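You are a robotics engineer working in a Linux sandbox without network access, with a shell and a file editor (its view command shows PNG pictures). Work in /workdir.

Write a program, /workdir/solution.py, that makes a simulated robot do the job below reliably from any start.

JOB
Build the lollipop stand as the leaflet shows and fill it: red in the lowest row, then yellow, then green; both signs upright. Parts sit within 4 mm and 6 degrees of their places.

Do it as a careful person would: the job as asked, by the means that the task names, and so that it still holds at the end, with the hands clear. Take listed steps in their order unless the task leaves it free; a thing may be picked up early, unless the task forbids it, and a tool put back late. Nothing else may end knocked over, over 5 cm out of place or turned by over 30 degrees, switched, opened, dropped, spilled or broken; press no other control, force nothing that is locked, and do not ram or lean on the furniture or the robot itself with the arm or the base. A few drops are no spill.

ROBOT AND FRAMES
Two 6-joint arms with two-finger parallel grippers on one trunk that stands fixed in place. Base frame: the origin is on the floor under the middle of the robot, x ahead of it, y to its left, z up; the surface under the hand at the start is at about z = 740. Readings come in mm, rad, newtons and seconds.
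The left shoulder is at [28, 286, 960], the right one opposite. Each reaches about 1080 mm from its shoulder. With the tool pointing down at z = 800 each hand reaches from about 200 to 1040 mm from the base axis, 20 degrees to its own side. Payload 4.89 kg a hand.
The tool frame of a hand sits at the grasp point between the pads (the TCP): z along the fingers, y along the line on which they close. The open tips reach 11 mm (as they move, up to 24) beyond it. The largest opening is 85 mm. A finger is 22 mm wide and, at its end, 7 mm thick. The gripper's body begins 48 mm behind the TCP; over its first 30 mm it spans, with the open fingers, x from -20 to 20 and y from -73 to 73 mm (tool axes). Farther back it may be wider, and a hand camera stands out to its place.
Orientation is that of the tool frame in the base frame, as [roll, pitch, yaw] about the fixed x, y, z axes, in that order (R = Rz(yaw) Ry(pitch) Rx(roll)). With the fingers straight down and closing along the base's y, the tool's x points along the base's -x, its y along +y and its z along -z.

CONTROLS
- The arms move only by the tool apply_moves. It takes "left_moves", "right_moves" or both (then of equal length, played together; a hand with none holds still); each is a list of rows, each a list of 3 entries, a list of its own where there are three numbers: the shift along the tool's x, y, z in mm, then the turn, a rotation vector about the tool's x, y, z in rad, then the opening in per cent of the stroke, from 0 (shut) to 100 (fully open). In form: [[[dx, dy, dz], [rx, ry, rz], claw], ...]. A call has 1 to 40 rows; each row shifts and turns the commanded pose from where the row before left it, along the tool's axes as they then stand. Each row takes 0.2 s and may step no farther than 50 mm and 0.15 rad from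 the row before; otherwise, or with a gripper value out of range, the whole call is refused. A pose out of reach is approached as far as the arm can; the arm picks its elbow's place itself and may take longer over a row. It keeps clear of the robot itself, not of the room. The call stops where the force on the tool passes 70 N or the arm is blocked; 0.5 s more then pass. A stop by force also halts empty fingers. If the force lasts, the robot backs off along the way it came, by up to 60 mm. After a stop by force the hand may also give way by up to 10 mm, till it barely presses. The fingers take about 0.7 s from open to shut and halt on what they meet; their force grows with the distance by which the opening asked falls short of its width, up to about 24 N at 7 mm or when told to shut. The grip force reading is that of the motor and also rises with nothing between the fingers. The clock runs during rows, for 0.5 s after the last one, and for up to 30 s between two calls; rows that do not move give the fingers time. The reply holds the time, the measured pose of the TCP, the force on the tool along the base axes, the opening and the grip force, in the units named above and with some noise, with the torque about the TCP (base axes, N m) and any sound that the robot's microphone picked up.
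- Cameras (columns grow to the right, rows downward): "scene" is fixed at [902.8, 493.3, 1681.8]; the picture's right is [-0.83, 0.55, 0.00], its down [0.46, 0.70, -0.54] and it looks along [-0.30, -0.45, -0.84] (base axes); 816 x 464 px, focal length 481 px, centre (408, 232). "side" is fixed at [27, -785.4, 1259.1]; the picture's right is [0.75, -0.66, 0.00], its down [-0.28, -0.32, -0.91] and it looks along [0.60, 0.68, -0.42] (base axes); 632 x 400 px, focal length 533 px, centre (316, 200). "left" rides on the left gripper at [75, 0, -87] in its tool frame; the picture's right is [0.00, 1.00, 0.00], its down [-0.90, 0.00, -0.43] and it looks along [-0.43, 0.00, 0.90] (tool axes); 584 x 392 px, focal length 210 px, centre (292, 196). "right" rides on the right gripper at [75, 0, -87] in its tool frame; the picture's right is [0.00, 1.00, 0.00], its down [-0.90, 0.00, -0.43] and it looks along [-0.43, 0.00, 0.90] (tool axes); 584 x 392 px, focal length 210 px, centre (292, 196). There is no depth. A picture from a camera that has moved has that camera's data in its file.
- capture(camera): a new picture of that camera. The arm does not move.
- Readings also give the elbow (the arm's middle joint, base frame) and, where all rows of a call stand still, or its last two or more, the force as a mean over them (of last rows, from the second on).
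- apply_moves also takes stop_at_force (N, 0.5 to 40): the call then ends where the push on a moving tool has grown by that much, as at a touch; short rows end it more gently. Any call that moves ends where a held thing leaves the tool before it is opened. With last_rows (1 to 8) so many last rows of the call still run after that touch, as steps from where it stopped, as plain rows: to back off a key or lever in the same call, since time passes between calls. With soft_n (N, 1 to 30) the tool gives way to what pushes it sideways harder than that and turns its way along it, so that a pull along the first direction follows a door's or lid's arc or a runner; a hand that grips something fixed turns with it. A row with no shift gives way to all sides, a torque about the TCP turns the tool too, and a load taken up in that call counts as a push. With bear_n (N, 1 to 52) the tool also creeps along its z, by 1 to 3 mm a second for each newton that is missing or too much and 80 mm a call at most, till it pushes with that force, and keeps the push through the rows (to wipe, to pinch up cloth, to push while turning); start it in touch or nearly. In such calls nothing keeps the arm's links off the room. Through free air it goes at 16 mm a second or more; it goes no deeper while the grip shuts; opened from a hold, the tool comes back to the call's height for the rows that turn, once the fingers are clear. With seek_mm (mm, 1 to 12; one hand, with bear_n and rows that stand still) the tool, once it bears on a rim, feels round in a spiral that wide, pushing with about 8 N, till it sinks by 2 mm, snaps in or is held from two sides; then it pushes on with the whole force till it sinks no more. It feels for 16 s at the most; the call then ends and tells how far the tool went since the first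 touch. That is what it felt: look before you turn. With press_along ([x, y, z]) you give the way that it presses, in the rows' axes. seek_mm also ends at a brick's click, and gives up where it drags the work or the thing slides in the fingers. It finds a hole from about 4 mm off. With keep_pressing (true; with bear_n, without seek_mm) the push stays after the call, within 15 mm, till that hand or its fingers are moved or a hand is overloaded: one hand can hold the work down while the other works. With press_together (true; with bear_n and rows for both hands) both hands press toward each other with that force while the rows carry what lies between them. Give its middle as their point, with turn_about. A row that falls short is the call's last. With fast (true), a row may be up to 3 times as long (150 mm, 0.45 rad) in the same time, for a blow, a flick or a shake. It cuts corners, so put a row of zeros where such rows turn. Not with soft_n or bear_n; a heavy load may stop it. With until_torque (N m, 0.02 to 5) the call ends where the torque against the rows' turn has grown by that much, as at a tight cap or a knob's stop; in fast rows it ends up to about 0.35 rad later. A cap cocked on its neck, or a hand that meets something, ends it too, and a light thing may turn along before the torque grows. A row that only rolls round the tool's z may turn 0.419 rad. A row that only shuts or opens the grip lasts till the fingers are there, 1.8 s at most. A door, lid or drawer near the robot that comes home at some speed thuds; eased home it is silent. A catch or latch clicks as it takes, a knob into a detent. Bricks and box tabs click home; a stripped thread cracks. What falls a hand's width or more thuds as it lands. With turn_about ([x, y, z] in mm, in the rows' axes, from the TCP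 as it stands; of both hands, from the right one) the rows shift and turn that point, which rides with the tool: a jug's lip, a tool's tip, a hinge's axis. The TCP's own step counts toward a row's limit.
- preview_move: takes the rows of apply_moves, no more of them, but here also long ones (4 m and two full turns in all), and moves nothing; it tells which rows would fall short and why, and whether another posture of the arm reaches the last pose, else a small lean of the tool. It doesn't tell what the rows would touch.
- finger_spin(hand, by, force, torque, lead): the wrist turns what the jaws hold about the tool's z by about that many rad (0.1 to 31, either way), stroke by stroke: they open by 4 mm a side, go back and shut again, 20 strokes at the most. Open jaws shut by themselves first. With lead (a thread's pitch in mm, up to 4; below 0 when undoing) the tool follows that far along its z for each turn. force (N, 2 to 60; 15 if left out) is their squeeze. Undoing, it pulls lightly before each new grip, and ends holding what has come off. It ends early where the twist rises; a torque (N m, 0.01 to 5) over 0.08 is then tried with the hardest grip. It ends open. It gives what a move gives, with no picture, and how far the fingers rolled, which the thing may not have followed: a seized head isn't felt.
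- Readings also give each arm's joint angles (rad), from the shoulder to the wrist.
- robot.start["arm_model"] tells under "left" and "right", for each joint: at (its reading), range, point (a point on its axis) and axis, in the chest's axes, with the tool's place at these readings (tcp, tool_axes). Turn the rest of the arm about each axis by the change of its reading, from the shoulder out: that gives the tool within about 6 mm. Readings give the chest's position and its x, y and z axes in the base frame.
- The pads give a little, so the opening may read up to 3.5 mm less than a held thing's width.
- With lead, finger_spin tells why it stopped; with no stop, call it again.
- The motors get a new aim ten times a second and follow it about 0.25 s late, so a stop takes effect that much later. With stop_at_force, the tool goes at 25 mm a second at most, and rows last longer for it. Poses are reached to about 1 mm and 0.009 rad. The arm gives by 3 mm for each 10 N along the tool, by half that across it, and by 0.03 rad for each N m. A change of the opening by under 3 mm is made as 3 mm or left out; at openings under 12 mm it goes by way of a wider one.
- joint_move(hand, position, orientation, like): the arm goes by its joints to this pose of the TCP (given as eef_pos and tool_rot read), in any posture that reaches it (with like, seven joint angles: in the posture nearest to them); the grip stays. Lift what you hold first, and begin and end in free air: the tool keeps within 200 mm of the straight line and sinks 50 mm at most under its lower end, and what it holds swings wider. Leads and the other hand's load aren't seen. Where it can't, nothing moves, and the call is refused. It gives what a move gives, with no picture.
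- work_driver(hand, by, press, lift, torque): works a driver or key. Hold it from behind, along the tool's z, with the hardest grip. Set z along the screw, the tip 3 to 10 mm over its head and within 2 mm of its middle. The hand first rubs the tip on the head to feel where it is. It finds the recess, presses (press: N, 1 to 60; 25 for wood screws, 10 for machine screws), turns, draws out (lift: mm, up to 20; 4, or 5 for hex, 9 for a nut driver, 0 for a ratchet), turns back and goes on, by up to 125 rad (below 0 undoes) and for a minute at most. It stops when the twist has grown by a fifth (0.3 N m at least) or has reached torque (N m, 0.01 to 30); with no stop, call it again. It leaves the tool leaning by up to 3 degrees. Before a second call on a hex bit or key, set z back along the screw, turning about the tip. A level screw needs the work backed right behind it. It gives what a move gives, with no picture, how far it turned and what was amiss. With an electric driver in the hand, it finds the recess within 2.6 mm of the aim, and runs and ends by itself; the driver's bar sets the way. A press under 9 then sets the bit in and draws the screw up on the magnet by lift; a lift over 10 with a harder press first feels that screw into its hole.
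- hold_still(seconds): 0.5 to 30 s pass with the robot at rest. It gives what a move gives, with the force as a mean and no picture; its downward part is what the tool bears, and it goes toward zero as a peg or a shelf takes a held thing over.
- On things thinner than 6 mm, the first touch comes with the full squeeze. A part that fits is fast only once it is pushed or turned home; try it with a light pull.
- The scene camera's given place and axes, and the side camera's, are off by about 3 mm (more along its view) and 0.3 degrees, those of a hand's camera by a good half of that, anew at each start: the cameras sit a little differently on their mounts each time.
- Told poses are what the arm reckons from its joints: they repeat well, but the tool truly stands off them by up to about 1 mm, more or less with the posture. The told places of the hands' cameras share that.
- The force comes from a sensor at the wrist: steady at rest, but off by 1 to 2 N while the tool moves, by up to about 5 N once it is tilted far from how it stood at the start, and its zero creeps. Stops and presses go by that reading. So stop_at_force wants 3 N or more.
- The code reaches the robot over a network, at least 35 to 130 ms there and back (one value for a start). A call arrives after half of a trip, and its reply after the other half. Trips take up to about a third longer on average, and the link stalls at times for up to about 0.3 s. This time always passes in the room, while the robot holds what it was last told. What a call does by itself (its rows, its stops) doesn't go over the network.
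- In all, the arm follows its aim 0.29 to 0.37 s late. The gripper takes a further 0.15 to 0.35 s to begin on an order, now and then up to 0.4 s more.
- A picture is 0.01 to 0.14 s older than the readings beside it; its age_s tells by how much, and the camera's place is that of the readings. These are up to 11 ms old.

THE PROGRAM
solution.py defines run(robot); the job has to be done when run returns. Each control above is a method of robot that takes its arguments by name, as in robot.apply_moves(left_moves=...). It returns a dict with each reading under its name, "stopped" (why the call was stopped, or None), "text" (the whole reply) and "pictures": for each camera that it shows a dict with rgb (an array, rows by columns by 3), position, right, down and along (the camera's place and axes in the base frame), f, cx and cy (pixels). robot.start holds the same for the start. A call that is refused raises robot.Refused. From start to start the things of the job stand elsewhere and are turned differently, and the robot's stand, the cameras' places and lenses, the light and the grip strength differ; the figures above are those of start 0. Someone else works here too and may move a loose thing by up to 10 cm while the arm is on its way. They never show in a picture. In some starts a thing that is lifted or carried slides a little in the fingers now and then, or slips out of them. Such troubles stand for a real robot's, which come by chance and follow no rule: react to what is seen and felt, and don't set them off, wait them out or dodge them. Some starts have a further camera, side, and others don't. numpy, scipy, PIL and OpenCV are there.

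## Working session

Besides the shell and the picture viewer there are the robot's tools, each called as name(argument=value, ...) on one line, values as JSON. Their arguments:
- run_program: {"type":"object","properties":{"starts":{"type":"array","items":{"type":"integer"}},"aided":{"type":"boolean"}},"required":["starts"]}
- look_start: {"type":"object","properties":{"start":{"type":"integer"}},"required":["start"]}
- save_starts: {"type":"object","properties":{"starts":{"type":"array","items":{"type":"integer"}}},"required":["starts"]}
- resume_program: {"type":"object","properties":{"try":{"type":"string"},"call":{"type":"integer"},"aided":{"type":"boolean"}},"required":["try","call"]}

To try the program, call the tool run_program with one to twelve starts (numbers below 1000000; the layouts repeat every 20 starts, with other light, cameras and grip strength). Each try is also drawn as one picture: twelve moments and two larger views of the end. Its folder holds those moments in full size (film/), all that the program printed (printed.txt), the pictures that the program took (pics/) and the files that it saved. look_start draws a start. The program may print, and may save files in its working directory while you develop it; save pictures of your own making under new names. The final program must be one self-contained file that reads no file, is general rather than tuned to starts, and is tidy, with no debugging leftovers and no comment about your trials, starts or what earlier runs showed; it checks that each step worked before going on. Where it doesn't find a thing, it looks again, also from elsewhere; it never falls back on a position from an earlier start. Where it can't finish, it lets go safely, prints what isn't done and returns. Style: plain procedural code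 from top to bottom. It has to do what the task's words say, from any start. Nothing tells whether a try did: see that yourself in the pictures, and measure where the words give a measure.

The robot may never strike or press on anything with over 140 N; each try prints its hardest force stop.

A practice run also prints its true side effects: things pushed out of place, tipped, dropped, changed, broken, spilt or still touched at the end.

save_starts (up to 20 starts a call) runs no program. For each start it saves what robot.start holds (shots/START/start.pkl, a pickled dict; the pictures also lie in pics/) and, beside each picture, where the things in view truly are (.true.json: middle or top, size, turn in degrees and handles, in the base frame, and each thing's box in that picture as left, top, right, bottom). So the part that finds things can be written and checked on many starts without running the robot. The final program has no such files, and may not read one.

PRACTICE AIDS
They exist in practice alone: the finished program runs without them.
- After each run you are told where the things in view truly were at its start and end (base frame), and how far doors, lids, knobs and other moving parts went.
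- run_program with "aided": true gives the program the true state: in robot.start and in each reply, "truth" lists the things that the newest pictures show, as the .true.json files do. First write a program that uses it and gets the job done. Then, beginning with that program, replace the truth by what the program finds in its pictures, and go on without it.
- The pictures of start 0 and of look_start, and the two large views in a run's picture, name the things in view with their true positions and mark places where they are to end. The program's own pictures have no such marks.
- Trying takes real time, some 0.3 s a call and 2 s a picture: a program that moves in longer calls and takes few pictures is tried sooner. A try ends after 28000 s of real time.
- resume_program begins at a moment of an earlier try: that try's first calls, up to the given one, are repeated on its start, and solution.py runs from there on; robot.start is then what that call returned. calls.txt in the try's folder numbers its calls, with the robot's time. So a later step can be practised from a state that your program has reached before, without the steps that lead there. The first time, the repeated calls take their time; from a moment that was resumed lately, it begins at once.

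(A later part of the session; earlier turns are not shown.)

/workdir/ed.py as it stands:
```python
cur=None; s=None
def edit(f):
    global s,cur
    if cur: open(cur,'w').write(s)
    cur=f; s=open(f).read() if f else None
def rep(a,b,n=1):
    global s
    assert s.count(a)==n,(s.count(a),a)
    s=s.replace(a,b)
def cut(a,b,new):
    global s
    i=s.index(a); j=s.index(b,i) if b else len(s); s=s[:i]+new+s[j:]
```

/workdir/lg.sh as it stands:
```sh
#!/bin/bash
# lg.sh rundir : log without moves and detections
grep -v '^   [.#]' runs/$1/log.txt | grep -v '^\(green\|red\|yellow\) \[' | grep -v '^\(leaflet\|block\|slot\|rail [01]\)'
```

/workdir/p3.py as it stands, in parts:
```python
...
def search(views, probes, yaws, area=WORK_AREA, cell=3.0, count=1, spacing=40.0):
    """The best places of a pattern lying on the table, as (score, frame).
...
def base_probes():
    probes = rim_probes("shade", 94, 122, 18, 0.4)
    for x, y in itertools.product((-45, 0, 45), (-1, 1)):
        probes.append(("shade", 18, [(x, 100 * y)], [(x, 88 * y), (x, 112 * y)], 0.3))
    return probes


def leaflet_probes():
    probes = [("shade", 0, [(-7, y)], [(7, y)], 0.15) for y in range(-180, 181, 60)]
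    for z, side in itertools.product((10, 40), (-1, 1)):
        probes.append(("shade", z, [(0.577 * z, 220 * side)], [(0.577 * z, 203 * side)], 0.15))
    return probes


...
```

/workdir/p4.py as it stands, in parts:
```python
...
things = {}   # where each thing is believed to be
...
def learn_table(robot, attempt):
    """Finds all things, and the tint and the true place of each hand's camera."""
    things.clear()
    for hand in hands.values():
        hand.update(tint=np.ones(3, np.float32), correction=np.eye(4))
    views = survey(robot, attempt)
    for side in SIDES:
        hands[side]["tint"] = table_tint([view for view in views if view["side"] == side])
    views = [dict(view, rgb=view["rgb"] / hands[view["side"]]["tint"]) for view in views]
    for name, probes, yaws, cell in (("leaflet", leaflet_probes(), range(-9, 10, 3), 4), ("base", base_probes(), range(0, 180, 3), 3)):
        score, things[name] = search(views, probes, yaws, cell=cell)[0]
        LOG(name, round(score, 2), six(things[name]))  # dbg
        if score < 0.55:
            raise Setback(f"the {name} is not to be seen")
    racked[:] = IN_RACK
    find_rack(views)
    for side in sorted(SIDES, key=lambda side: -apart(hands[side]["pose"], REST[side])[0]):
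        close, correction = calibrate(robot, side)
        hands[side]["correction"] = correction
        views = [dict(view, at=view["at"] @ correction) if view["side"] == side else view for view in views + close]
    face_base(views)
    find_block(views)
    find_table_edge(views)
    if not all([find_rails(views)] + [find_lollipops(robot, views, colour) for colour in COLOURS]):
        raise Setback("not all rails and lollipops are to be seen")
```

```bash
cd /workdir; cat p2.py
```

```text
# ---------------------------------------------------------------- reach and clearance
# A solid is a row of 16 numbers: middle, axes, half sizes, and a radius by which the box is rounded out.

JOINT_RANGE = np.array([[-170, 61], [-95, 112], [7, 159], [-66, 271], [18, 147], [-175, 175]])
SHOULDER = np.array([60.0, -420.0, 960.0])
MIRROR = {"right": np.array([1.0, 1.0, 1.0]), "left": np.array([1.0, -1.0, 1.0])}


def solid(T, half=(0, 0, 0), radius=0.0):
    return np.concatenate([T[:3, 3], T[:3, :3].ravel(), half, [radius]])


def boxed(pieces, radius=0.0):
    rows = []
    for corners in pieces:
        edges = corners[[4, 2, 1]] - corners[0]
        rows.append(solid(frame(corners.mean(0), unit(edges).T), np.linalg.norm(edges, axis=1) / 2, radius))
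    return rows


def corners_of(body):
    half = body[12:15] + body[15]
    return carry(frame(body[:3], body[3:12].reshape(3, 3)), box(*np.ravel([-half, half], "F")))


def placed(poses, solids):
    """Solids carried along by each of some frames: an array of poses by solids by 16."""
    solids, R = np.asarray(solids), poses[:, None, :3, :3]
    middle = (R @ solids[:, :3, None])[..., 0] + poses[:, None, :3, 3]
    axes = (R @ solids[:, 3:12].reshape(-1, 3, 3)).reshape(len(poses), -1, 9)
    return np.concatenate([middle, axes, np.broadcast_to(solids[:, 12:], middle.shape[:2] + (4,))], -1)


def separation(a, b):
    """A lower bound of the distance within each pair of solids; below zero where they overlap."""
    Ra, Rb = a[:, 3:12].reshape(-1, 3, 3), b[:, 3:12].reshape(-1, 3, 3)
    R = Ra.transpose(0, 2, 1) @ Rb
    t = np.einsum("nij,ni->nj", Ra, b[:, :3] - a[:, :3])
    back = np.einsum("nij,ni->nj", R, t)
    own, other = np.broadcast_to(np.eye(3), R.shape), R.transpose(0, 2, 1)
    nearest = [t - np.clip(t, -a[:, 12:15], a[:, 12:15]), np.einsum("nij,nj->ni", R, back - np.clip(back, -b[:, 12:15], b[:, 12:15]))]
    axes = np.concatenate([own, other, np.cross(own[:, :, None], other[:, None]).reshape(-1, 9, 3), np.stack(nearest, 1)], 1)
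    length = np.linalg.norm(axes, axis=-1)
    gaps = np.abs(axes @ t[..., None]) - np.abs(axes) @ a[:, 12:15, None] - np.abs(axes @ R) @ b[:, 12:15, None]
    return np.where(length > 1e-6, gaps[..., 0] / (length + 1e-12), -99).max(1) - a[:, 15] - b[:, 15]


def nearness(moving, obstacles, far=30.0):
    """For each set of moving solids, the least distance to the obstacles, counted up to far."""
    obstacles = np.asarray(obstacles)
    flat = moving.reshape(-1, 16)
    size = np.linalg.norm(flat[:, 12:15], axis=1) + flat[:, 15] + far
    least, pairs = np.full(len(flat), far), []
    for k, obstacle in enumerate(obstacles):
        local = np.abs((flat[:, :3] - obstacle[:3]) @ obstacle[3:12].reshape(3, 3)) - obstacle[12:15]
        near = np.flatnonzero((np.maximum(local, 0) ** 2).sum(1) < (size + obstacle[15]) ** 2)
        pairs.append(np.stack([near, np.full(len(near), k)]))
    i, k = np.hstack(pairs)
    np.minimum.at(least, i, separation(flat[i], obstacles[k]))
    return least.reshape(moving.shape[:2]).min(1)


def posture(side, poses):
    """The arm's joint angles at each tool pose, the degrees it has to spare there, and points along its links."""
    z, x = poses[:, :3, 2] * MIRROR[side], poses[:, :3, 0] * MIRROR[side]
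    wrist = poses[:, :3, 3] * MIRROR[side] - 242.1 * z - SHOULDER
    radius = np.hypot(wrist[:, 0], wrist[:, 1])
    pan = np.arctan2(wrist[:, 1], wrist[:, 0]) - np.arcsin(133.8 / np.maximum(radius, 134))
    ahead = np.stack([np.cos(pan), np.sin(pan), 0 * pan], -1)
    across = np.cross(UP, ahead)
    link = unit(np.cross(z, across) + 1e-9)
    forearm_end = wrist - 100 * link
    out, up = (forearm_end * ahead).sum(1), forearm_end[:, 2]
    cosine = np.clip((out ** 2 + up ** 2 - 425 ** 2 - 392 ** 2) / (2 * 425 * 392), -1, 1)
    elbow = np.arccos(cosine)
    lift = np.arctan2(out, up) - np.arctan2(392 * np.sin(elbow), 425 + 392 * cosine)
    pitch = lift + elbow - np.arctan2(-link[:, 2], (link * ahead).sum(1))
    roll = np.arctan2((x * np.cross(link, z)).sum(1), -(x * link).sum(1))
    joints = np.degrees(np.stack([pan, lift, elbow, pitch, np.arccos(np.clip((z * across).sum(1), -1, 1)), roll], -1))
    spare = np.column_stack([joints - JOINT_RANGE[:, 0], JOINT_RANGE[:, 1] - joints, (radius - 210) / 8]).min(1)
    elbow_at = 425 * (np.sin(lift)[:, None] * ahead + np.cos(lift)[:, None] * UP)
    forearm = [elbow_at + share * (forearm_end - 127 * across - elbow_at) for share in (0.4, 0.6, 0.8, 1.0)]
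    points = np.stack([wrist + 55 * z, wrist, wrist - 25 * z, forearm_end, forearm_end - 60 * across] + forearm, 1)
    return joints, spare, (points + SHOULDER) * MIRROR[side]


def tool_pose(side, joints):
    pan, lift, elbow, pitch, tilt, roll = np.radians(joints)
    ahead = np.array([np.cos(pan), np.sin(pan), 0.0])
    across = np.cross(UP, ahead)
    upper, fore, link = (np.sin(a) * ahead + np.cos(a) * UP for a in (lift, lift + elbow, lift + elbow - pitch + np.pi / 2))
    z = np.cos(tilt) * across + np.sin(tilt) * np.cross(across, link)
    x = np.sin(roll) * np.cross(link, z) - np.cos(roll) * link
    position = SHOULDER + 425 * upper + 392 * fore + 133.8 * across + 100 * link + 242.1 * z
    position, x, z = np.array([position, x, z]) * MIRROR[side]
    return frame(position, np.array([x, np.cross(z, x), z]).T)


def hand_solids(gap):
    """The hand in its tool frame; the farther from the finger tips, the more margin is built in."""
    face, tip = gap / 2, tip_reach(gap)
    solids = boxed([box(-20, 20, -70, 70, -92, -50), box(-57, -30, -23, 23, -123, -83), box(38, 105, -22, 22, -125, -82)], 2)
    solids.append(solid(shift(z=-150), (12, 12, 34), 29))
    for side in (1, -1):
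        flip = [1, side, 1]
        solids += boxed([box(-11, 11, face, face + 7.5, tip - 38, tip) * flip, box(-7, 7, face, face + 12.5, tip - 38, tip - 5) * flip])
        solids += boxed([box(-14, 14, face - 2, face + 31, -36, tip - 38) * flip, box(-19, 19, 8, face / 2 + 52, -50, -34) * flip], 1)
    return solids


def arm_solids(side, pose, gap):
    points = posture(side, pose[None])[2][0]
    elbow = points[5] + 2 * (points[5] - points[6])
    upper = [solid(shift(*p), radius=100) for p in np.linspace(elbow, points[5], 3)]
    return list(placed(pose[None], hand_solids(gap))[0]) + [solid(shift(*p), radius=80) for p in points] + upper


def clearance(side, poses, gap, obstacles, load=(), margin=7):
    """How far hand, load and arm stay from the obstacles at each pose; -99 where the joints lack their margin."""
    poses = np.asarray(poses)
    _, spare, points = posture(side, poses)
    reached, result = spare > margin, np.full(len(poses), -99.0)
    if reached.any():
        arm = np.tile(solid(np.eye(4), radius=58), (reached.sum(), points.shape[1], 1))
        arm[..., :3] = points[reached]
        result[reached] = nearness(np.hstack([placed(poses[reached], hand_solids(gap) + list(load)), arm]), obstacles)
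    return result


def line(A, B, step=44.0, step_angle=7.5):
    """Poses from A (left out) straight to B."""
    swing = Rotation.from_matrix(B[:3, :3] @ A[:3, :3].T).as_rotvec(degrees=True)
    n = int(max(apart(A, B)[0] / step, np.linalg.norm(swing) / step_angle)) + 1
    return [frame(A[:3, 3] + share * (B[:3, 3] - A[:3, 3]), (nudge([0, 0, 0, *(share * swing)]) @ A)[:3, :3])
            for share in np.arange(1, n + 1) / n]


def sweep(side, A, B, step=44.0, step_angle=7.5):
    """Poses from A (left out) to B, with the joints turning evenly."""
    first, last = posture(side, np.array([A, B]))[0]
    coarse = [tool_pose(side, joints) for joints in np.linspace(first, last, 7)]
    longest = np.max([np.divide(apart(S, T), (step, step_angle)) for S, T in zip(coarse, coarse[1:])])
    return [tool_pose(side, joints) for joints in np.linspace(first, last, int(6 * longest) + 2)[1:]]


def raised(side, T, height):
    """A pose lifted to a height, and drawn toward the shoulder or away from it as far as the arm needs."""
    inward = unit((SHOULDER * MIRROR[side] - T[:3, 3]) * [1, 1, 0])
    poses = np.array([shift(*(inward * d + UP * (height - T[2, 3]))) @ T for d in sorted(range(-160, 300, 20), key=abs)])
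    joints, spare, _ = posture(side, poses)
    good = (spare > 3) & (joints[:, 2] > 24)
    return poses[np.argmax(good)] if height > T[2, 3] and good.any() else T


def route(side, start, goal, gap, obstacles, load=()):
    """The lowest way from pose to pose that stays clear, or None."""
    ends = clearance(side, [start, goal], gap, obstacles, load, -99) - 2
    if ends[1] < -4:
        return None
    margin = min(posture(side, start[None])[1][0], 3) - 2
    for height, move in itertools.product((0, 860, 920, 980, 1040, 1100, 1160), (line, lambda *poses: sweep(side, *poses))):
        A, B = raised(side, start, height), raised(side, goal, height)
        up, across, down = [start] + line(start, A, 15), move(A, B, 15, 4), line(B, goal, 15)
        poses = np.array(up + across + down)
        if np.abs(np.diff(posture(side, poses)[0], axis=0)).max() < 20:
            growing = [min(ends + 0.04 * np.array([sum(apart(T, A)), sum(apart(T, B))])) for T in across]
            needed = np.minimum(15, [ends[0]] * len(up) + growing + [ends[1]] * len(down))
            if (clearance(side, poses, gap, obstacles, load, margin) > needed).all():
                way = line(start, A) + move(A, B) + line(B, goal)
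                return [T for T, before in zip(way, [start] + way) if sum(apart(T, before)) > 0.01] or [goal]
    return None
```

```bash
cd /workdir; sed -n 1,175p p3.py; for f in runs/0{1,2,3}*/log.txt; do grep -H -m1 '^leaflet' $f; done | sed 's/runs\/..._//; s/\/log.txt:leaflet//' | awk '{k=$1; a[k]=a[k]" | "$2" "$3$4$5} END{for(k in a) print k, substr(a[k],1,200)}' | sort -V
```

```text
# ---------------------------------------------------------------- pictures

def ramp(value, low, high):
    return np.clip((value - low) / (high - low), 0, 1)


def project(view, points):
    """Pixel places and depths of points."""
    local = (np.asarray(points, float) - view["at"][:3, 3]) @ view["at"][:3, :3]
    depth = local[..., 2]
    return local[..., :2] * (view["f"] / np.maximum(depth, 4.0))[..., None] + view["centre"], depth


def ray(view, pixel):
    return unit(view["at"][:3, :3] @ np.append((pixel - view["centre"]) / view["f"], 1.0))


def sample(image, pixels, outside=0.0):
    flat = np.asarray(pixels, np.float32).reshape(-1, 2)
    wide = np.resize(flat, (len(flat) // 1024 + 1, 1024, 2))
    values = cv2.remap(image, wide, None, cv2.INTER_LINEAR, borderValue=outside)
    return values.reshape((-1,) + image.shape[2:])[:len(flat)].reshape(np.shape(pixels)[:-1] + image.shape[2:])


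def free_of(view, pieces, grow=2):
    """A mask that is 1 where none of the convex pieces is in the picture."""
    mask = np.ones(view["rgb"].shape[:2], np.uint8)
    for piece in pieces:
        pixels, depth = project(view, piece)
        if depth.max() > 4:
            cv2.fillConvexPoly(mask, cv2.convexHull(np.round(pixels).astype(np.int32)), 0)
    return cv2.erode(mask, np.ones((2 * grow + 1,) * 2, np.uint8)).astype(np.float32)


def without(view, pieces, grow=2):
    return dict(view, open=view["open"] * free_of(view, pieces, grow))


def behind(view, pieces):
    """A picture together with the depth at which some boxes block each pixel's sight."""
    depths = view["depths"].copy()
    for piece, body in zip(pieces, boxed(pieces)):
        rows, columns = np.nonzero(free_of(view, [piece], 1) == 0)
        axes = body[3:12].reshape(3, 3)
        rays = np.c_[(np.c_[columns, rows] - view["centre"]) / view["f"], np.ones(len(rows))] @ view["at"][:3, :3].T @ axes
        entries = ((body[:3] - view["at"][:3, 3]) @ axes - np.sign(rays) * body[12:15]) / (rays + 1e-12)
        depths[rows, columns] = np.minimum(depths[rows, columns], entries.max(1))
    return dict(view, depths=depths)


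def sighted(view, points):
    """The pixel places of points, and whether the picture shows them."""
    pixels, depth = project(view, points)
    return pixels, (sample(view["open"], pixels) > 0.99) & (depth > 30) & (depth < sample(view["depths"], pixels) + 4)


def shown(views, name, points):
    """A channel's mean at each point over the pictures that show it, and their count."""
    total, count = np.zeros((2,) + np.shape(points)[:-1], np.float32)
    for view in views:
        pixels, seen = sighted(view, points)
        total += seen * sample(channel(view, name), pixels)
        count += seen
    return total / np.maximum(count, 1), count


def table_tint(views):
    """The colour of the grey table as a camera shows it."""
    spots = np.array(list(itertools.product(range(350, 760, 10), range(-450, 460, 10), [TABLE])))
    colours = np.vstack([sample(view["rgb"], project(view, spots)[0])[sighted(view, spots)[1]] for view in views])
    colours = colours[(colours.max(1) < 245) & (colours.min(1) > 60)]
    tint = np.median(colours / colours.mean(1, keepdims=True), axis=0)
    return tint.astype(np.float32)


def channel(view, name):
    """A colour measure of a picture: 'is ...' is a share from 0 to 1, the others are plain differences."""
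    if name not in view["channels"]:
        r, g, b = cv2.split(view["rgb"])
        top = np.maximum(np.maximum(r, g), b) + 20
        measures = {
            "red": lambda: r - np.maximum(g, b),
            "yellow": lambda: np.minimum(r, g) - b - 0.5 * np.maximum(r - g, 0),
            "green": lambda: g - np.maximum(r, b),
            "blue": lambda: b - r,
            "pink": lambda: np.minimum(r, b) - g + 0.3 * (r - g),
            "wood": lambda: r - b,
            "light": lambda: (r + g + b) / 3,
            "dark": lambda: -(r + g + b) / 3,
            "white": lambda: np.minimum(np.minimum(r, g), b),
            "thin": lambda: cv2.morphologyEx(channel(view, "white"), cv2.MORPH_TOPHAT, np.ones((9, 9), np.uint8)),
            "shade": lambda: -np.log((r + g + b) / 3 + 10),
            "is red": lambda: ramp(channel(view, "red") / top, 0.2, 0.55),
            "is yellow": lambda: ramp(channel(view, "yellow") / top, 0.12, 0.42),
            "is green": lambda: ramp(channel(view, "green") / top, 0.05, 0.35),
            "is blue": lambda: ramp(channel(view, "blue") / top, 0.25, 0.45),
            "is pink": lambda: ramp((np.minimum(r, b) - g) / top, 0.05, 0.14),
            "is wood": lambda: ramp(channel(view, "wood") / top, 0.15, 0.3) * ramp((g - b) / top, 0.04, 0.12) * ramp((r - g) / top, 0.02, 0.08),
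            "cheek": lambda: channel(view, "is blue"),
            "plate": lambda: cv2.morphologyEx(channel(view, "is yellow"), cv2.MORPH_CLOSE, np.ones((7, 7), np.uint8)),
            "sign": lambda: cv2.morphologyEx(channel(view, "is pink"), cv2.MORPH_CLOSE, np.ones((15, 15), np.uint8)),
            "is ring": lambda: ramp(channel(view, "blue") / top, 0.0, 0.3),
        }
        view["channels"][name] = measures[name]().astype(np.float32)
    return view["channels"][name]


# ---------------------------------------------------------------- coarse search over the table

WORK_AREA = (220, 1100, -760, 640)


def plan_map(views, name, z, area, cell):
    """A channel as it lies on the level z, and the count of the pictures that show each spot."""
    x, y = np.meshgrid(np.arange(area[0], area[1], cell), np.arange(area[2], area[3], cell), indexing="ij")
    return shown(views, name, np.stack([x, y, np.full(x.shape, z)], -1))


def search(views, probes, yaws, area=WORK_AREA, cell=3.0, count=1, spacing=40.0):
    """The best places of a pattern lying on the table, as (score, frame).

    A probe is (channel, height, points, reference points or None, cap); it adds the channel's mean at the
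    points, less that at the reference points, up to the cap.
    """
    rim = int(240 / cell)
    maps = {}
    for name, z, *_ in probes:
        if (name, z) not in maps:
            values, seen = plan_map(views, name, TABLE + z, area, cell)
            maps[name, z] = np.pad(np.where(seen > 0, values, np.nan), rim, constant_values=np.nan)
    rows, columns = values.shape

    def mean_at(image, points, yaw):
        steps = np.round(np.asarray(points) @ turn("z", yaw)[:2, :2].T / cell).astype(int) + rim
        return sum(image[i:i + rows, j:j + columns] for i, j in steps) / len(steps)

    best, best_yaw = np.full((rows, columns), -9.0, np.float32), np.zeros((rows, columns))
    for yaw in yaws:
        score = 0
        for name, z, points, reference, cap in probes:
            value = mean_at(maps[name, z], points, yaw)
            if reference is not None:
                value = value - mean_at(maps[name, z], reference, yaw)
            score = score + np.nan_to_num(np.clip(value / cap, -1, 1)) / len(probes)
        best_yaw[score > best] = yaw
        best = np.maximum(best, score)
    best, found = best + 0.2 * (cv2.blur(best, (3, 3)) - best), []
    for _ in range(count):
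        i, j = np.unravel_index(np.argmax(best), best.shape)
        found.append((float(best[i, j]), lying(area[0] + i * cell, area[2] + j * cell, best_yaw[i, j])))
        cv2.circle(best, (int(j), int(i)), int(spacing / cell), -9, -1)
    return found


def rim_probes(name, half_x, half_y, z, cap, depth=6):
    """Probes that compare the inside of a rectangle with its outside, all along its rim."""
    probes = []
    for side in (-1, 1):
        for share in (-0.8, -0.27, 0.27, 0.8):
            probes.append((name, z, [(side * (half_x - depth), share * half_y)], [(side * (half_x + depth), share * half_y)], cap))
            probes.append((name, z, [(share * half_x, side * (half_y - depth))], [(share * half_x, side * (half_y + depth))], cap))
    return probes


def base_probes():
    probes = rim_probes("shade", 94, 122, 18, 0.4)
    for x, y in itertools.product((-45, 0, 45), (-1, 1)):
        probes.append(("shade", 18, [(x, 100 * y)], [(x, 88 * y), (x, 112 * y)], 0.3))
    return probes


def leaflet_probes():
    probes = [("shade", 0, [(-7, y)], [(7, y)], 0.15) for y in range(-180, 181, 60)]
    for z, side in itertools.product((10, 40), (-1, 1)):
start0  | 0.99 [880.-116. | 0.99 [880.-116. | 0.99 [880.-116. | 0.99 [880.-116. | 0.99 [880.-116.
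start1  | 0.99 [828.-60.740. | 0.99 [828.-64.740. | 0.98 [828.-60.740. | 0.99 [828.-60.740.
start2  | 0.95 [932.24.740. | 0.95 [308.-308. | 0.95 [308.-308.
start3  | 1.0 [824.-16.740. | 1.0 [824.-16.740.
start4  | 1.0 [984.-76.740. | 1.0 [984.-76.740. | 1.0 [984.-76.740.
start5  | 1.0 [824.-116. | 1.0 [824.-116.
start6  | 1.0 [876.-216. | 1.0 [876.-216.
start7  | 1.0 [884.-188. | 1.0 [884.-188. | 1.0 [884.-188.
start8  | 1.0 [824.-164. | 1.0 [824.-164.
start9  | 0.99 [828.0.740.
start10  | 0.99 [828.-176.
start11  | 1.0 [876.-64.740.
start12  | 0.98 [832.-224.
start13  | 0.99 [824.-120. | 0.99 [824.-124.
start14  | 1.0 [824.-108.
start15  | 0.99 [832.-212.
start16  | 1.0 [824.-116.
start17  | 1.0 [820.-88.740.
start18  | 0.99 [832.-140.
start19  | 0.98 [832.-24.740. | 0.99 [832.-24.740.
```

```bash
cd /workdir; python - <<'EOF'
exec(open('ed.py').read())
edit('p4.py')
rep('''    for name, probes, yaws, cell in (("leaflet", leaflet_probes(), range(-9, 10, 3), 4), ("base", base_probes(), range(0, 180, 3), 3)):
        score, things[name] = search(views, probes, yaws, cell=cell)[0]
''','''    for name, *pattern in (("leaflet", leaflet_probes(), range(-9, 10, 3), BACK_AREA, 4), ("base", base_probes(), range(0, 180, 3))):
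        score, things[name] = search(views, *pattern)[0]
''')
edit('p3.py')
rep('''WORK_AREA = (220, 1100, -760, 640)
''','''WORK_AREA = (220, 1100, -760, 640)
BACK_AREA = (660, 1140, -600, 500)
''')
edit(None)
EOF
./build.sh p1.py p2.py p3.py dbg.py p4.py p5.py
```

```text
(no output)
```

run_program(starts=[31,32,33,34,22,21], aided=true)

```text
start 31: the program ran to its end; ended at 1141 s after 572 calls; force stops 0; side effects: none; picture: runs/032_start31/film.png
truly, at the start (base frame, mm): stand base middle [659.0, 58.0, 749.0], turned -92.0 degrees; stepped cheek middle [771.0, 406.0, 826.0], turned -92.0 degrees; stepped cheek middle [725.0, 407.0, 826.0], turned -92.0 degrees; price plate middle [721.0, 282.0, 767.0], turned -92.0 degrees; pink sign middle [814.0, 364.0, 793.0], turned -92.0 degrees; white rail middle [562.0, 319.0, 752.0], turned -89.0 degrees; strawberry lollipop middle [570.0, -298.0, 748.0], turned -26.0 degrees; strawberry lollipop middle [469.0, -105.0, 748.0], turned -146.0 degrees; strawberry lollipop middle [839.0, 37.0, 748.0], turned -159.0 degrees; strawberry lollipop middle [504.0, -370.0, 748.0], turned -159.0 degrees; white rail middle [630.0, 358.0, 752.0], turned -89.0 degrees; lemon lollipop middle [814.0, -253.0, 748.0], turned -161.0 degrees; lemon lollipop middle [810.0, -174.0, 748.0], turned -102.0 degrees; lemon lollipop middle [858.0, -403.0, 748.0], turned 179.0 degrees; lemon lollipop middle [426.0, -222.0, 748.0], turned -35.0 degrees; white rail middle [430.0, 165.0, 752.0], turned 77.0 degrees
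truly, at the end (base frame, mm): stand base middle [659.0, 58.0, 749.0], turned -92.0 degrees; stepped cheek middle [671.0, 157.0, 826.0], turned -2.0 degrees; stepped cheek middle [664.0, -43.0, 826.0], turned -2.0 degrees; price plate middle [578.0, 61.0, 767.0], turned -92.0 degrees; pink sign middle [729.0, 55.0, 923.0], turned -92.0 degrees; white rail middle [615.0, 59.0, 783.0], turned -92.0 degrees; strawberry lollipop middle [616.0, 128.0, 821.0], turned 73.0 degrees; strawberry lollipop middle [610.0, -12.0, 821.0], turned 73.0 degrees; strawberry lollipop middle [614.0, 83.0, 821.0], turned 104.0 degrees; strawberry lollipop middle [612.0, 35.0, 821.0], turned 73.0 degrees; white rail middle [700.0, 57.0, 831.0], turned -92.0 degrees; lemon lollipop middle [653.0, -14.0, 845.0], turned 103.0 degrees; lemon lollipop middle [655.0, 37.0, 845.0], turned -47.0 degrees; lemon lollipop middle [658.0, 127.0, 845.0], turned 43.0 degrees; lemon lollipop middle [660.0, 83.0, 845.0], turned 43.0 degrees; white rail middle [658.0, 58.0, 807.0], turned 88.0 degrees
The stand is built and filled.

start 32: the program ran to its end; ended at 1665 s after 771 calls; force stops 0; side effects: none; picture: runs/032_start32/film.png
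truly, at the start (base frame, mm): stand base middle [671.0, -80.0, 749.0], turned -179.0 degrees; stepped cheek middle [808.0, 235.0, 826.0], turned -88.0 degrees; stepped cheek middle [762.0, 233.0, 826.0], turned -88.0 degrees; price plate middle [767.0, 108.0, 767.0], turned -88.0 degrees; pink sign middle [854.0, 196.0, 793.0], turned -88.0 degrees; white rail middle [468.0, 130.0, 752.0], turned -80.0 degrees; strawberry lollipop middle [387.0, -154.0, 748.0], turned 178.0 degrees; strawberry lollipop middle [461.0, -38.0, 748.0], turned 98.0 degrees; strawberry lollipop middle [772.0, -344.0, 748.0], turned 170.0 degrees; strawberry lollipop middle [736.0, -350.0, 748.0], turned -176.0 degrees; white rail middle [544.0, 157.0, 752.0], turned -84.0 degrees; lemon lollipop middle [448.0, -346.0, 748.0], turned -78.0 degrees; lemon lollipop middle [705.0, -263.0, 748.0], turned -179.0 degrees; lemon lollipop middle [580.0, -577.0, 748.0], turned -159.0 degrees; lemon lollipop middle [753.0, -481.0, 748.0], turned -15.0 degrees; white rail middle [693.0, 168.0, 752.0], turned -87.0 degrees
truly, at the end (base frame, mm): stand base middle [671.0, -80.0, 749.0], turned -179.0 degrees; stepped cheek middle [771.0, -87.0, 826.0], turned -89.0 degrees; stepped cheek middle [571.0, -89.0, 826.0], turned -89.0 degrees; price plate middle [670.0, 1.0, 767.0], turned -179.0 degrees; pink sign middle [671.0, -150.0, 923.0], turned -179.0 degrees; white rail middle [670.0, -78.0, 807.0], turned -179.0 degrees; strawberry lollipop middle [600.0, -35.0, 821.0], turned -14.0 degrees; strawberry lollipop middle [739.0, -33.0, 821.0], turned 15.0 degrees; strawberry lollipop middle [692.0, -34.0, 821.0], turned 15.0 degrees; strawberry lollipop middle [644.0, -35.0, 821.0], turned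 106.0 degrees; white rail middle [669.0, -37.0, 783.0], turned -179.0 degrees; lemon lollipop middle [738.0, -75.0, 845.0], turned -14.0 degrees; lemon lollipop middle [691.0, -76.0, 845.0], turned 15.0 degrees; lemon lollipop middle [600.0, -77.0, 845.0], turned -14.0 degrees; lemon lollipop middle [646.0, -76.0, 845.0], turned 15.0 degrees; white rail middle [671.0, -120.0, 831.0], turned -179.0 degrees
the price plate: it slipped out of the fingers
green lollipop 4: the fingers met something on their way
The stand is built and filled.

start 33: the program ran to its end; ended at 1364 s after 655 calls; force stops 0; side effects: none; picture: runs/032_start33/film.png
truly, at the start (base frame, mm): stand base middle [670.0, -33.0, 749.0], turned -114.0 degrees; stepped cheek middle [761.0, 313.0, 826.0], turned -94.0 degrees; stepped cheek middle [715.0, 316.0, 826.0], turned -94.0 degrees; price plate middle [706.0, 192.0, 767.0], turned -94.0 degrees; pink sign middle [802.0, 270.0, 793.0], turned -94.0 degrees; white rail middle [437.0, 279.0, 752.0], turned -124.0 degrees; strawberry lollipop middle [739.0, -365.0, 748.0], turned -136.0 degrees; strawberry lollipop middle [410.0, 51.0, 748.0], turned 24.0 degrees; strawberry lollipop middle [779.0, -400.0, 748.0], turned -151.0 degrees; strawberry lollipop middle [701.0, -255.0, 748.0], turned 18.0 degrees; white rail middle [572.0, 279.0, 752.0], turned -85.0 degrees; lemon lollipop middle [455.0, -192.0, 748.0], turned 30.0 degrees; lemon lollipop middle [774.0, -242.0, 748.0], turned -50.0 degrees; lemon lollipop middle [707.0, -437.0, 748.0], turned -13.0 degrees; lemon lollipop middle [408.0, -344.0, 748.0], turned 24.0 degrees; white rail middle [653.0, 278.0, 752.0], turned -91.0 degrees
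truly, at the end (base frame, mm): stand base middle [670.0, -33.0, 749.0], turned -114.0 degrees; stepped cheek middle [720.0, 55.0, 826.0], turned -24.0 degrees; stepped cheek middle [638.0, -128.0, 826.0], turned -24.0 degrees; price plate middle [596.0, 1.0, 767.0], turned -114.0 degrees; pink sign middle [736.0, -62.0, 923.0], turned -114.0 degrees; white rail middle [632.0, -15.0, 783.0], turned -114.0 degrees; strawberry lollipop middle [622.0, -33.0, 821.0], turned 79.0 degrees; strawberry lollipop middle [605.0, -80.0, 821.0], turned 80.0 degrees; strawberry lollipop middle [639.0, 5.0, 821.0], turned 80.0 degrees; strawberry lollipop middle [658.0, 49.0, 821.0], turned 81.0 degrees; white rail middle [709.0, -49.0, 831.0], turned -114.0 degrees; lemon lollipop middle [641.0, -93.0, 845.0], turned 82.0 degrees; lemon lollipop middle [678.0, -12.0, 845.0], turned 52.0 degrees; lemon lollipop middle [697.0, 32.0, 845.0], turned -159.0 degrees; lemon lollipop middle [662.0, -56.0, 845.0], turned 80.0 degrees; white rail middle [671.0, -32.0, 807.0], turned -114.0 degrees
green lollipop 2: it does not stand in its hole
red lollipop 4: the fingers met something on their way
The stand is built and filled.

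start 34: the program ran to its end; ended at 1233 s after 584 calls; force stops 0; side effects: none; picture: runs/032_start34/film.png
truly, at the start (base frame, mm): stand base middle [600.0, -15.0, 749.0], turned -90.0 degrees; stepped cheek middle [746.0, 366.0, 826.0], turned -78.0 degrees; stepped cheek middle [701.0, 356.0, 826.0], turned -78.0 degrees; price plate middle [728.0, 234.0, 767.0], turned -78.0 degrees; pink sign middle [798.0, 336.0, 793.0], turned -78.0 degrees; white rail middle [345.0, 135.0, 752.0], turned -102.0 degrees; strawberry lollipop middle [664.0, -161.0, 748.0], turned -66.0 degrees; strawberry lollipop middle [436.0, -70.0, 748.0], turned -99.0 degrees; strawberry lollipop middle [423.0, -330.0, 748.0], turned -23.0 degrees; strawberry lollipop middle [720.0, -455.0, 748.0], turned 180.0 degrees; white rail middle [535.0, 268.0, 752.0], turned -70.0 degrees; lemon lollipop middle [761.0, -110.0, 748.0], turned 58.0 degrees; lemon lollipop middle [758.0, -157.0, 748.0], turned 61.0 degrees; lemon lollipop middle [590.0, -168.0, 748.0], turned -70.0 degrees; lemon lollipop middle [762.0, -311.0, 748.0], turned -145.0 degrees; white rail middle [625.0, 292.0, 752.0], turned -86.0 degrees
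truly, at the end (base frame, mm): stand base middle [600.0, -15.0, 749.0], turned -90.0 degrees; stepped cheek middle [609.0, 85.0, 826.0], turned 0.0 degrees; stepped cheek middle [609.0, -115.0, 826.0], turned 0.0 degrees; price plate middle [519.0, -15.0, 767.0], turned -90.0 degrees; pink sign middle [671.0, -15.0, 923.0], turned -90.0 degrees; white rail middle [641.0, -16.0, 831.0], turned -90.0 degrees; strawberry lollipop middle [554.0, -38.0, 821.0], turned 106.0 degrees; strawberry lollipop middle [554.0, -87.0, 821.0], turned 76.0 degrees; strawberry lollipop middle [555.0, 51.0, 821.0], turned 105.0 degrees; strawberry lollipop middle [554.0, 6.0, 821.0], turned 105.0 degrees; white rail middle [599.0, -15.0, 807.0], turned -90.0 degrees; lemon lollipop middle [600.0, 7.0, 845.0], turned 75.0 degrees; lemon lollipop middle [600.0, 54.0, 845.0], turned 75.0 degrees; lemon lollipop middle [597.0, -86.0, 845.0], turned 76.0 degrees; lemon lollipop middle [597.0, -37.0, 845.0], turned 105.0 degrees; white rail middle [557.0, -16.0, 783.0], turned -90.0 degrees
The stand is built and filled.

start 22: the program ran to its end; ended at 1105 s after 532 calls; force stops 0; side effects: none; picture: runs/032_start22/film.png
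truly, at the start (base frame, mm): stand base middle [707.0, 101.0, 749.0], turned -87.0 degrees; stepped cheek middle [871.0, 426.0, 826.0], turned -91.0 degrees; stepped cheek middle [825.0, 427.0, 826.0], turned -91.0 degrees; price plate middle [824.0, 302.0, 767.0], turned -91.0 degrees; pink sign middle [915.0, 385.0, 793.0], turned -91.0 degrees; white rail middle [639.0, 395.0, 752.0], turned 86.0 degrees; strawberry lollipop middle [869.0, -273.0, 748.0], turned -37.0 degrees; strawberry lollipop middle [755.0, -69.0, 748.0], turned -74.0 degrees; strawberry lollipop middle [603.0, -378.0, 748.0], turned -144.0 degrees; strawberry lollipop middle [869.0, -198.0, 748.0], turned 128.0 degrees; white rail middle [753.0, 367.0, 752.0], turned 97.0 degrees; lemon lollipop middle [484.0, 52.0, 748.0], turned -15.0 degrees; lemon lollipop middle [862.0, 47.0, 748.0], turned 72.0 degrees; lemon lollipop middle [715.0, -404.0, 748.0], turned 112.0 degrees; lemon lollipop middle [730.0, -298.0, 764.0], turned -75.0 degrees; white rail middle [459.0, 419.0, 752.0], turned 59.0 degrees
truly, at the end (base frame, mm): stand base middle [707.0, 101.0, 749.0], turned -87.0 degrees; stepped cheek middle [711.0, 201.0, 826.0], turned 3.0 degrees; stepped cheek middle [721.0, 2.0, 826.0], turned 3.0 degrees; price plate middle [626.0, 96.0, 767.0], turned -87.0 degrees; pink sign middle [778.0, 105.0, 923.0], turned -87.0 degrees; white rail middle [748.0, 103.0, 831.0], turned 93.0 degrees; strawberry lollipop middle [661.0, 123.0, 821.0], turned 76.0 degrees; strawberry lollipop middle [664.0, 77.0, 821.0], turned 77.0 degrees; strawberry lollipop middle [671.0, 28.0, 821.0], turned 78.0 degrees; strawberry lollipop middle [659.0, 169.0, 821.0], turned 137.0 degrees; white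 rail middle [706.0, 101.0, 807.0], turned 93.0 degrees; lemon lollipop middle [712.0, 30.0, 845.0], turned 108.0 degrees; lemon lollipop middle [701.0, 169.0, 845.0], turned 78.0 degrees; lemon lollipop middle [709.0, 79.0, 845.0], turned 108.0 degrees; lemon lollipop middle [707.0, 126.0, 845.0], turned -133.0 degrees; white rail middle [665.0, 99.0, 783.0], turned 93.0 degrees
The stand is built and filled.

start 21: the program ran to its end; ended at 1243 s after 597 calls; force stops 0; side effects: none; picture: runs/032_start21/film.png
truly, at the start (base frame, mm): stand base middle [600.0, 35.0, 749.0], turned -90.0 degrees; stepped cheek middle [820.0, 385.0, 826.0], turned -89.0 degrees; stepped cheek middle [774.0, 385.0, 826.0], turned -89.0 degrees; price plate middle [776.0, 260.0, 767.0], turned -89.0 degrees; pink sign middle [865.0, 346.0, 793.0], turned -89.0 degrees; white rail middle [448.0, 305.0, 752.0], turned -78.0 degrees; strawberry lollipop middle [608.0, -450.0, 748.0], turned 117.0 degrees; strawberry lollipop middle [441.0, 80.0, 748.0], turned 144.0 degrees; strawberry lollipop middle [359.0, -102.0, 748.0], turned 80.0 degrees; strawberry lollipop middle [744.0, -307.0, 748.0], turned 120.0 degrees; white rail middle [558.0, 311.0, 752.0], turned -81.0 degrees; lemon lollipop middle [465.0, -165.0, 748.0], turned -176.0 degrees; lemon lollipop middle [372.0, -238.0, 748.0], turned 106.0 degrees; lemon lollipop middle [720.0, -188.0, 748.0], turned 175.0 degrees; lemon lollipop middle [645.0, -129.0, 748.0], turned 89.0 degrees; white rail middle [663.0, 310.0, 752.0], turned -67.0 degrees
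truly, at the end (base frame, mm): stand base middle [600.0, 35.0, 749.0], turned -90.0 degrees; stepped cheek middle [610.0, 135.0, 826.0], turned 0.0 degrees; stepped cheek middle [609.0, -65.0, 826.0], turned 0.0 degrees; price plate middle [519.0, 35.0, 767.0], turned -90.0 degrees; pink sign middle [672.0, 35.0, 923.0], turned -90.0 degrees; white rail middle [642.0, 35.0, 831.0], turned -90.0 degrees; strawberry lollipop middle [555.0, 15.0, 821.0], turned 105.0 degrees; strawberry lollipop middle [559.0, 56.0, 821.0], turned 75.0 degrees; strawberry lollipop middle [555.0, -31.0, 821.0], turned 105.0 degrees; strawberry lollipop middle [555.0, 106.0, 821.0], turned 105.0 degrees; white rail middle [557.0, 35.0, 783.0], turned -90.0 degrees; lemon lollipop middle [597.0, 13.0, 845.0], turned 75.0 degrees; lemon lollipop middle [597.0, -35.0, 845.0], turned 75.0 degrees; lemon lollipop middle [598.0, 59.0, 845.0], turned 104.0 degrees; lemon lollipop middle [598.0, 104.0, 845.0], turned 104.0 degrees; white rail middle [600.0, 36.0, 807.0], turned -90.0 degrees
a rail: the fingers did not close on it
The stand is built and filled.
```

```bash
cd /workdir; ./lg.sh 032_start33 | grep -B12 -A22 'does not stand' | cut -c1-160; echo; grep -B8 -A3 'fingers met' runs/032_start33/log.txt | cut -c1-220;  echo; grep -B8 -A3 'fingers met' runs/032_start32/log.txt | cut -c1-220; echo; grep -B16 -A3 'did not close' runs/032_start21/log.txt | cut -c1-200
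```

```text
rings 7 [-1.3  0.9  0.   0.   0.  -0.1]
left 0 0 14.2
left 2.2 0 0.1
stands 0.87 0.12 [ 0.1  1.4  0.3  0.   0.  -0. ] 
===== green lollipop 2
way right green 4 6.0 [ 14.3   0.   -7.7   0.  -51.    0. ] 40 [ 557.7 -446.6  752.5]
pre 0.97 0.93 [-0.1 -0.4 -0.6 -0.1 -2.5 -0. ] 
held 0.93 0.97 [0 0] [-0.   0.2 -1.1  0.   1.4  0. ] 
swing [-0.  -0.5 -0.  16.  -0.   0. ] 
rings 4 [-0.1  1.3  0.   0.   0.   0.6]
left 0 0 -0.9
stands 0.0 0.2 [-0.1 -0.7 -0.1  0.  -0.  -0. ] 
!!!!! green lollipop 2 it does not stand in its hole
base 6 0.93 [ 0.8 -1.6  0.   0.   0.  -0.3] truth[-0.8 -0.9  0. ]t0
rack 0.67 [760. 272. 740.   0.   0.  -3.]
hole green lollipop 1 0.87 0.11 [ 2.7 -1.7 -0.2  0.   0.   0. ] 
hole green lollipop 2 -0.05 0.15 [-7.5 -0.4 14.4  0.   0.   0. ] 
hole green lollipop 3 0.3 0.23 [-6.3 -3.4 16.2  0.   0.   0. ] 
hole green lollipop 4 -0.01 0.24 [-7.  -1.  17.7  0.   0.   0. ] 
hole yellow lollipop 1 -0.01 0.32 [-9.  -2.1 20.3  0.   0.   0. ] truth[-171.7  -79.9   77.7]t81
hole yellow lollipop 2 0.0 0.39 [-10.4  -0.9  21.4   0.    0.    0. ] truth[-170.3 -127.1   76.7]t81
hole yellow lollipop 3 0.0 0.38 [-10.3  -0.8  22.5   0.    0.    0. ] truth[-170.3 -173.2   75.5]t81
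hole yellow lollipop 4 -0.02 0.31 [-10.8   0.2  21.4   0.    0.    0. ] truth[-169.8 -220.2   76.7]t81
hole red lollipop 1 0.0 0.44 [-10.4  -1.9  23.2   0.    0.    0. ] truth[-150.4 -121.9   50.9]t81
hole red lollipop 2 0.0 0.5 [-10.4  -1.3  18.9   0.    0.    0. ] truth[-150.3 -168.4   55.2]t81
hole red lollipop 3 0.0 0.4 [-10.4  -1.1  19.9   0.    0.    0. ] truth[239.9 -53.2  54.1]t81
hole red lollipop 4 -0.04 0.42 [-11.1  -0.4  22.7   0.    0.    0. ] truth[240.6 -99.9  51.3]t81
doubt yellow [ 469.4 -218.9  752.5] [ 469.5 -218.7  752.5] [-0.46, 0.88, -0.12] 0.95 0.84
way right green 2 3.7 [ 14.3   0.   -7.7   0.  -51.    0. ] 40 [ 551.8 -219.7  781.6]
pre 0.95 0.97 [-0.1  0.  -0.2 -0.3  0.6  0. ] 
held 0.94 0.92 [0 0] [-0.   0.1 -0.  -0.3 -0.1  0. ] 
swing [ 0.  -0.5 -0.  -0.  -0.   0. ] 
rings 7 [-0.3 -1.2  0.   0.   0.  -0.4]
left 0 0 16.4
left 2.2 0 0.9

stands 0.85 0.36 [ 0.1 -3.2  0.4 -0.  -0.   0. ] truth[1.8 0.6 0.6]t4
===== red lollipop 4
way right red 4 1.0 [ 16.   -0.   -0.4 -93.9 -47.4  95.9] 40 [ 709.5 -283.2  750.5]
   .551 r t1148 n34  at[ 710.2 -282.4  836.2] err[ 0.4 -1.   0.3 -0.1  0.  -0.3] F[0.2, 0.1, 0.4] gap40.4  
   #552 picture 146 last_look<take
pre 0.88 0.93 [ 0.  -1.9  0.9 -1.8 -6.8 -0. ] truth[ 1.5  0.7 -0.4]t81
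   .553 r t1150 n1 {'stop_at_force': 8} at[ 706.  -276.4  811.3] err[ 0.6  0.3 -0.1  0.4  0.1 -0.1] F[0.3, -0.3, 0.7] gap40.4  
   .554 r t1152 n6 {'stop_at_force': 8} at[ 706.2 -278.1  788.3] err[ -0.2  -0.4 -22.1  -0.1  -0.1   0.2] F[0.3, 0.8, 1.6] gap40.4 stopped in row 5 (right hand): the force on the tool changed by as much as was asked; the
!!!!! red lollipop 4 the fingers met something on their way
   .555 r t1153 n1  at[ 706.2 -278.2  788.3] err[0.  0.1 0.  0.1 0.1 0. ] F[0.3, 0.2, 0.0] gap46.4  
   .556 r t1155 n6  at[ 703.9 -270.4  858.1] err[-0.1  0.3 -0.3  0.   0.   0. ] F[-0.2, -0.5, -0.1] gap46.4  
   .557 r t1160 n21  at[ 530.3 -355.4 1059.3] err[-0.5 -0.4  0.6 -0.1 -0.1 -0.1] F[0.4, 0.6, 0.7] gap85.2  

stands 0.91 0.28 [ 0.6 -4.   1.4 -0.  -0.  -0. ] 
===== green lollipop 4
way right green 3 1.3 [ 20.7   0.   46.7   0.  -81.    0. ] 13 [ 524.5 -340.9  752.5]
   .465 r t1003 n25  at[ 514.  -387.4  836.2] err[-0.4 -0.7  0.2  0.1  0.   0.2] F[1.1, -0.2, 0.4] gap13.3  
   #466 picture 124 last_look<take
pre 0.91 0.78 [-0.2  0.7 -1.6 -0.1 -6.4  0. ] 
   .467 r t1005 n1 {'stop_at_force': 8} at[ 511.9 -392.9  805.4] err[ 0.3 -0.7  0.2  0.1 -0.2 -0.1] F[1.1, 0.5, -0.7] gap13.3  
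   .468 r t1008 n6 {'stop_at_force': 8} at[ 512.2 -389.3  765.5] err[ 0.6 -0.2 -4.7 -0.3  0.1 -0.1] F[-0.3, -0.5, 1.0] gap13.3 stopped in row 6 (right hand): the force on the tool changed by as much as was asked; the com
!!!!! green lollipop 4 the fingers met something on their way
   .469 r t1009 n1  at[ 512.3 -389.3  765.4] err[-0.  -0.1  0.1  0.   0.   0. ] F[-0.1, -0.2, 0.1] gap19.1  
   .470 r t1011 n6  at[ 510.5 -395.7  835.2] err[-0.1  0.7 -0.1  0.1  0.  -0. ] F[0.4, -0.8, 0.4] gap19.1  
   .471 r t1014 n11  at[ 529.5 -354.4 1059.6] err[ 0.4  0.6  0.5  0.3  0.  -0. ] F[0.3, -0.4, -0.7] gap84.7  

   .196 l t428 n1  at[596.9  42.6 956.4] err[0.  0.5 0.  0.2 0.  0.2] F[-0.9, -0.4, 0.1] gap85.1  
   #197 picture 60 look<fit_in
   .198 l t433 n17  at[596.1  28.2 957.1] err[ 0.2  0.3 -0.7  0.3  0.1 -0. ] F[-0.3, 0.4, 0.1] gap85.1  
   #199 picture 61 look<fit_in
base 3 0.78 [ 0.  -0.1  0.   0.   0.   0.1] truth[-0.6 -0.2  0. ]t0
   .200 l t435 n8  at[462.7 309.1 867.5] err[ 0.8  0.5 -0.8 -0.1 -0.1 -0.1] F[-0.9, 0.0, 0.2] gap85.1  
   #201 picture 62 look<measure
   .202 l t440 n17  at[469.3 258.8 856.1] err[-0.9 -0.   0.1  0.4  0.1 -0.1] F[0.4, -0.2, 0.2] gap85.1  
   #203 picture 63 look<measure
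fit rail 2 8 [448.8 305.  740.7  -0.    0.  101.6] truth[ 0.2  0.7 -1.2]t0
way left rail 2 7.0 [ -0.   -0.   26.5   0.  180.    0. ] 40 [448.8 305.  740.7]
   .204 l t447 n29  at[448.9 305.7 836.7] err[-0.6 -0.3  0.5  0.1  0.1 -0.1] F[0.1, -0.1, 0.0] gap40.3  
   #205 picture 64 last_look<take
   .206 l t449 n1 {'stop_at_force': 8} at[448.5 304.9 812.5] err[ 0.1  0.3 -0.3  0.1  0.2 -0.1] F[-0.2, -0.2, -0.2] gap40.3  
   .207 l t451 n6 {'stop_at_force': 8} at[448.7 304.8 766.6] err[ 0.2  0.1  0.6  0.1  0.2 -0.1] F[0.5, -0.2, 0.2] gap40.3  
   .208 l t453 n1  at[448.7 304.8 766.7] err[ 0.  -0.  -0.1 -0.  -0.1  0.5] F[0.4, -0.5, 0.7] gap0.0  
!!!!! a rail the fingers did not close on it
   .209 l t454 n1  at[448.7 304.8 766.7] err[0. 0. 0. 0. 0. 0.] F[0.2, -0.3, 0.8] gap32.0  
   .210 l t456 n6  at[448.1 304.8 837.2] err[ 0.1  0.5 -0.5 -0.   0.   0.1] F[-0.3, -0.3, -0.5] gap32.0  
   .211 l t460 n14  at[ 531.1  304.3 1060. ] err[-1.1 -0.7 -0.3 -0.2  0.  -0.1] F[0.0, -0.1, 0.5] gap84.8  
```

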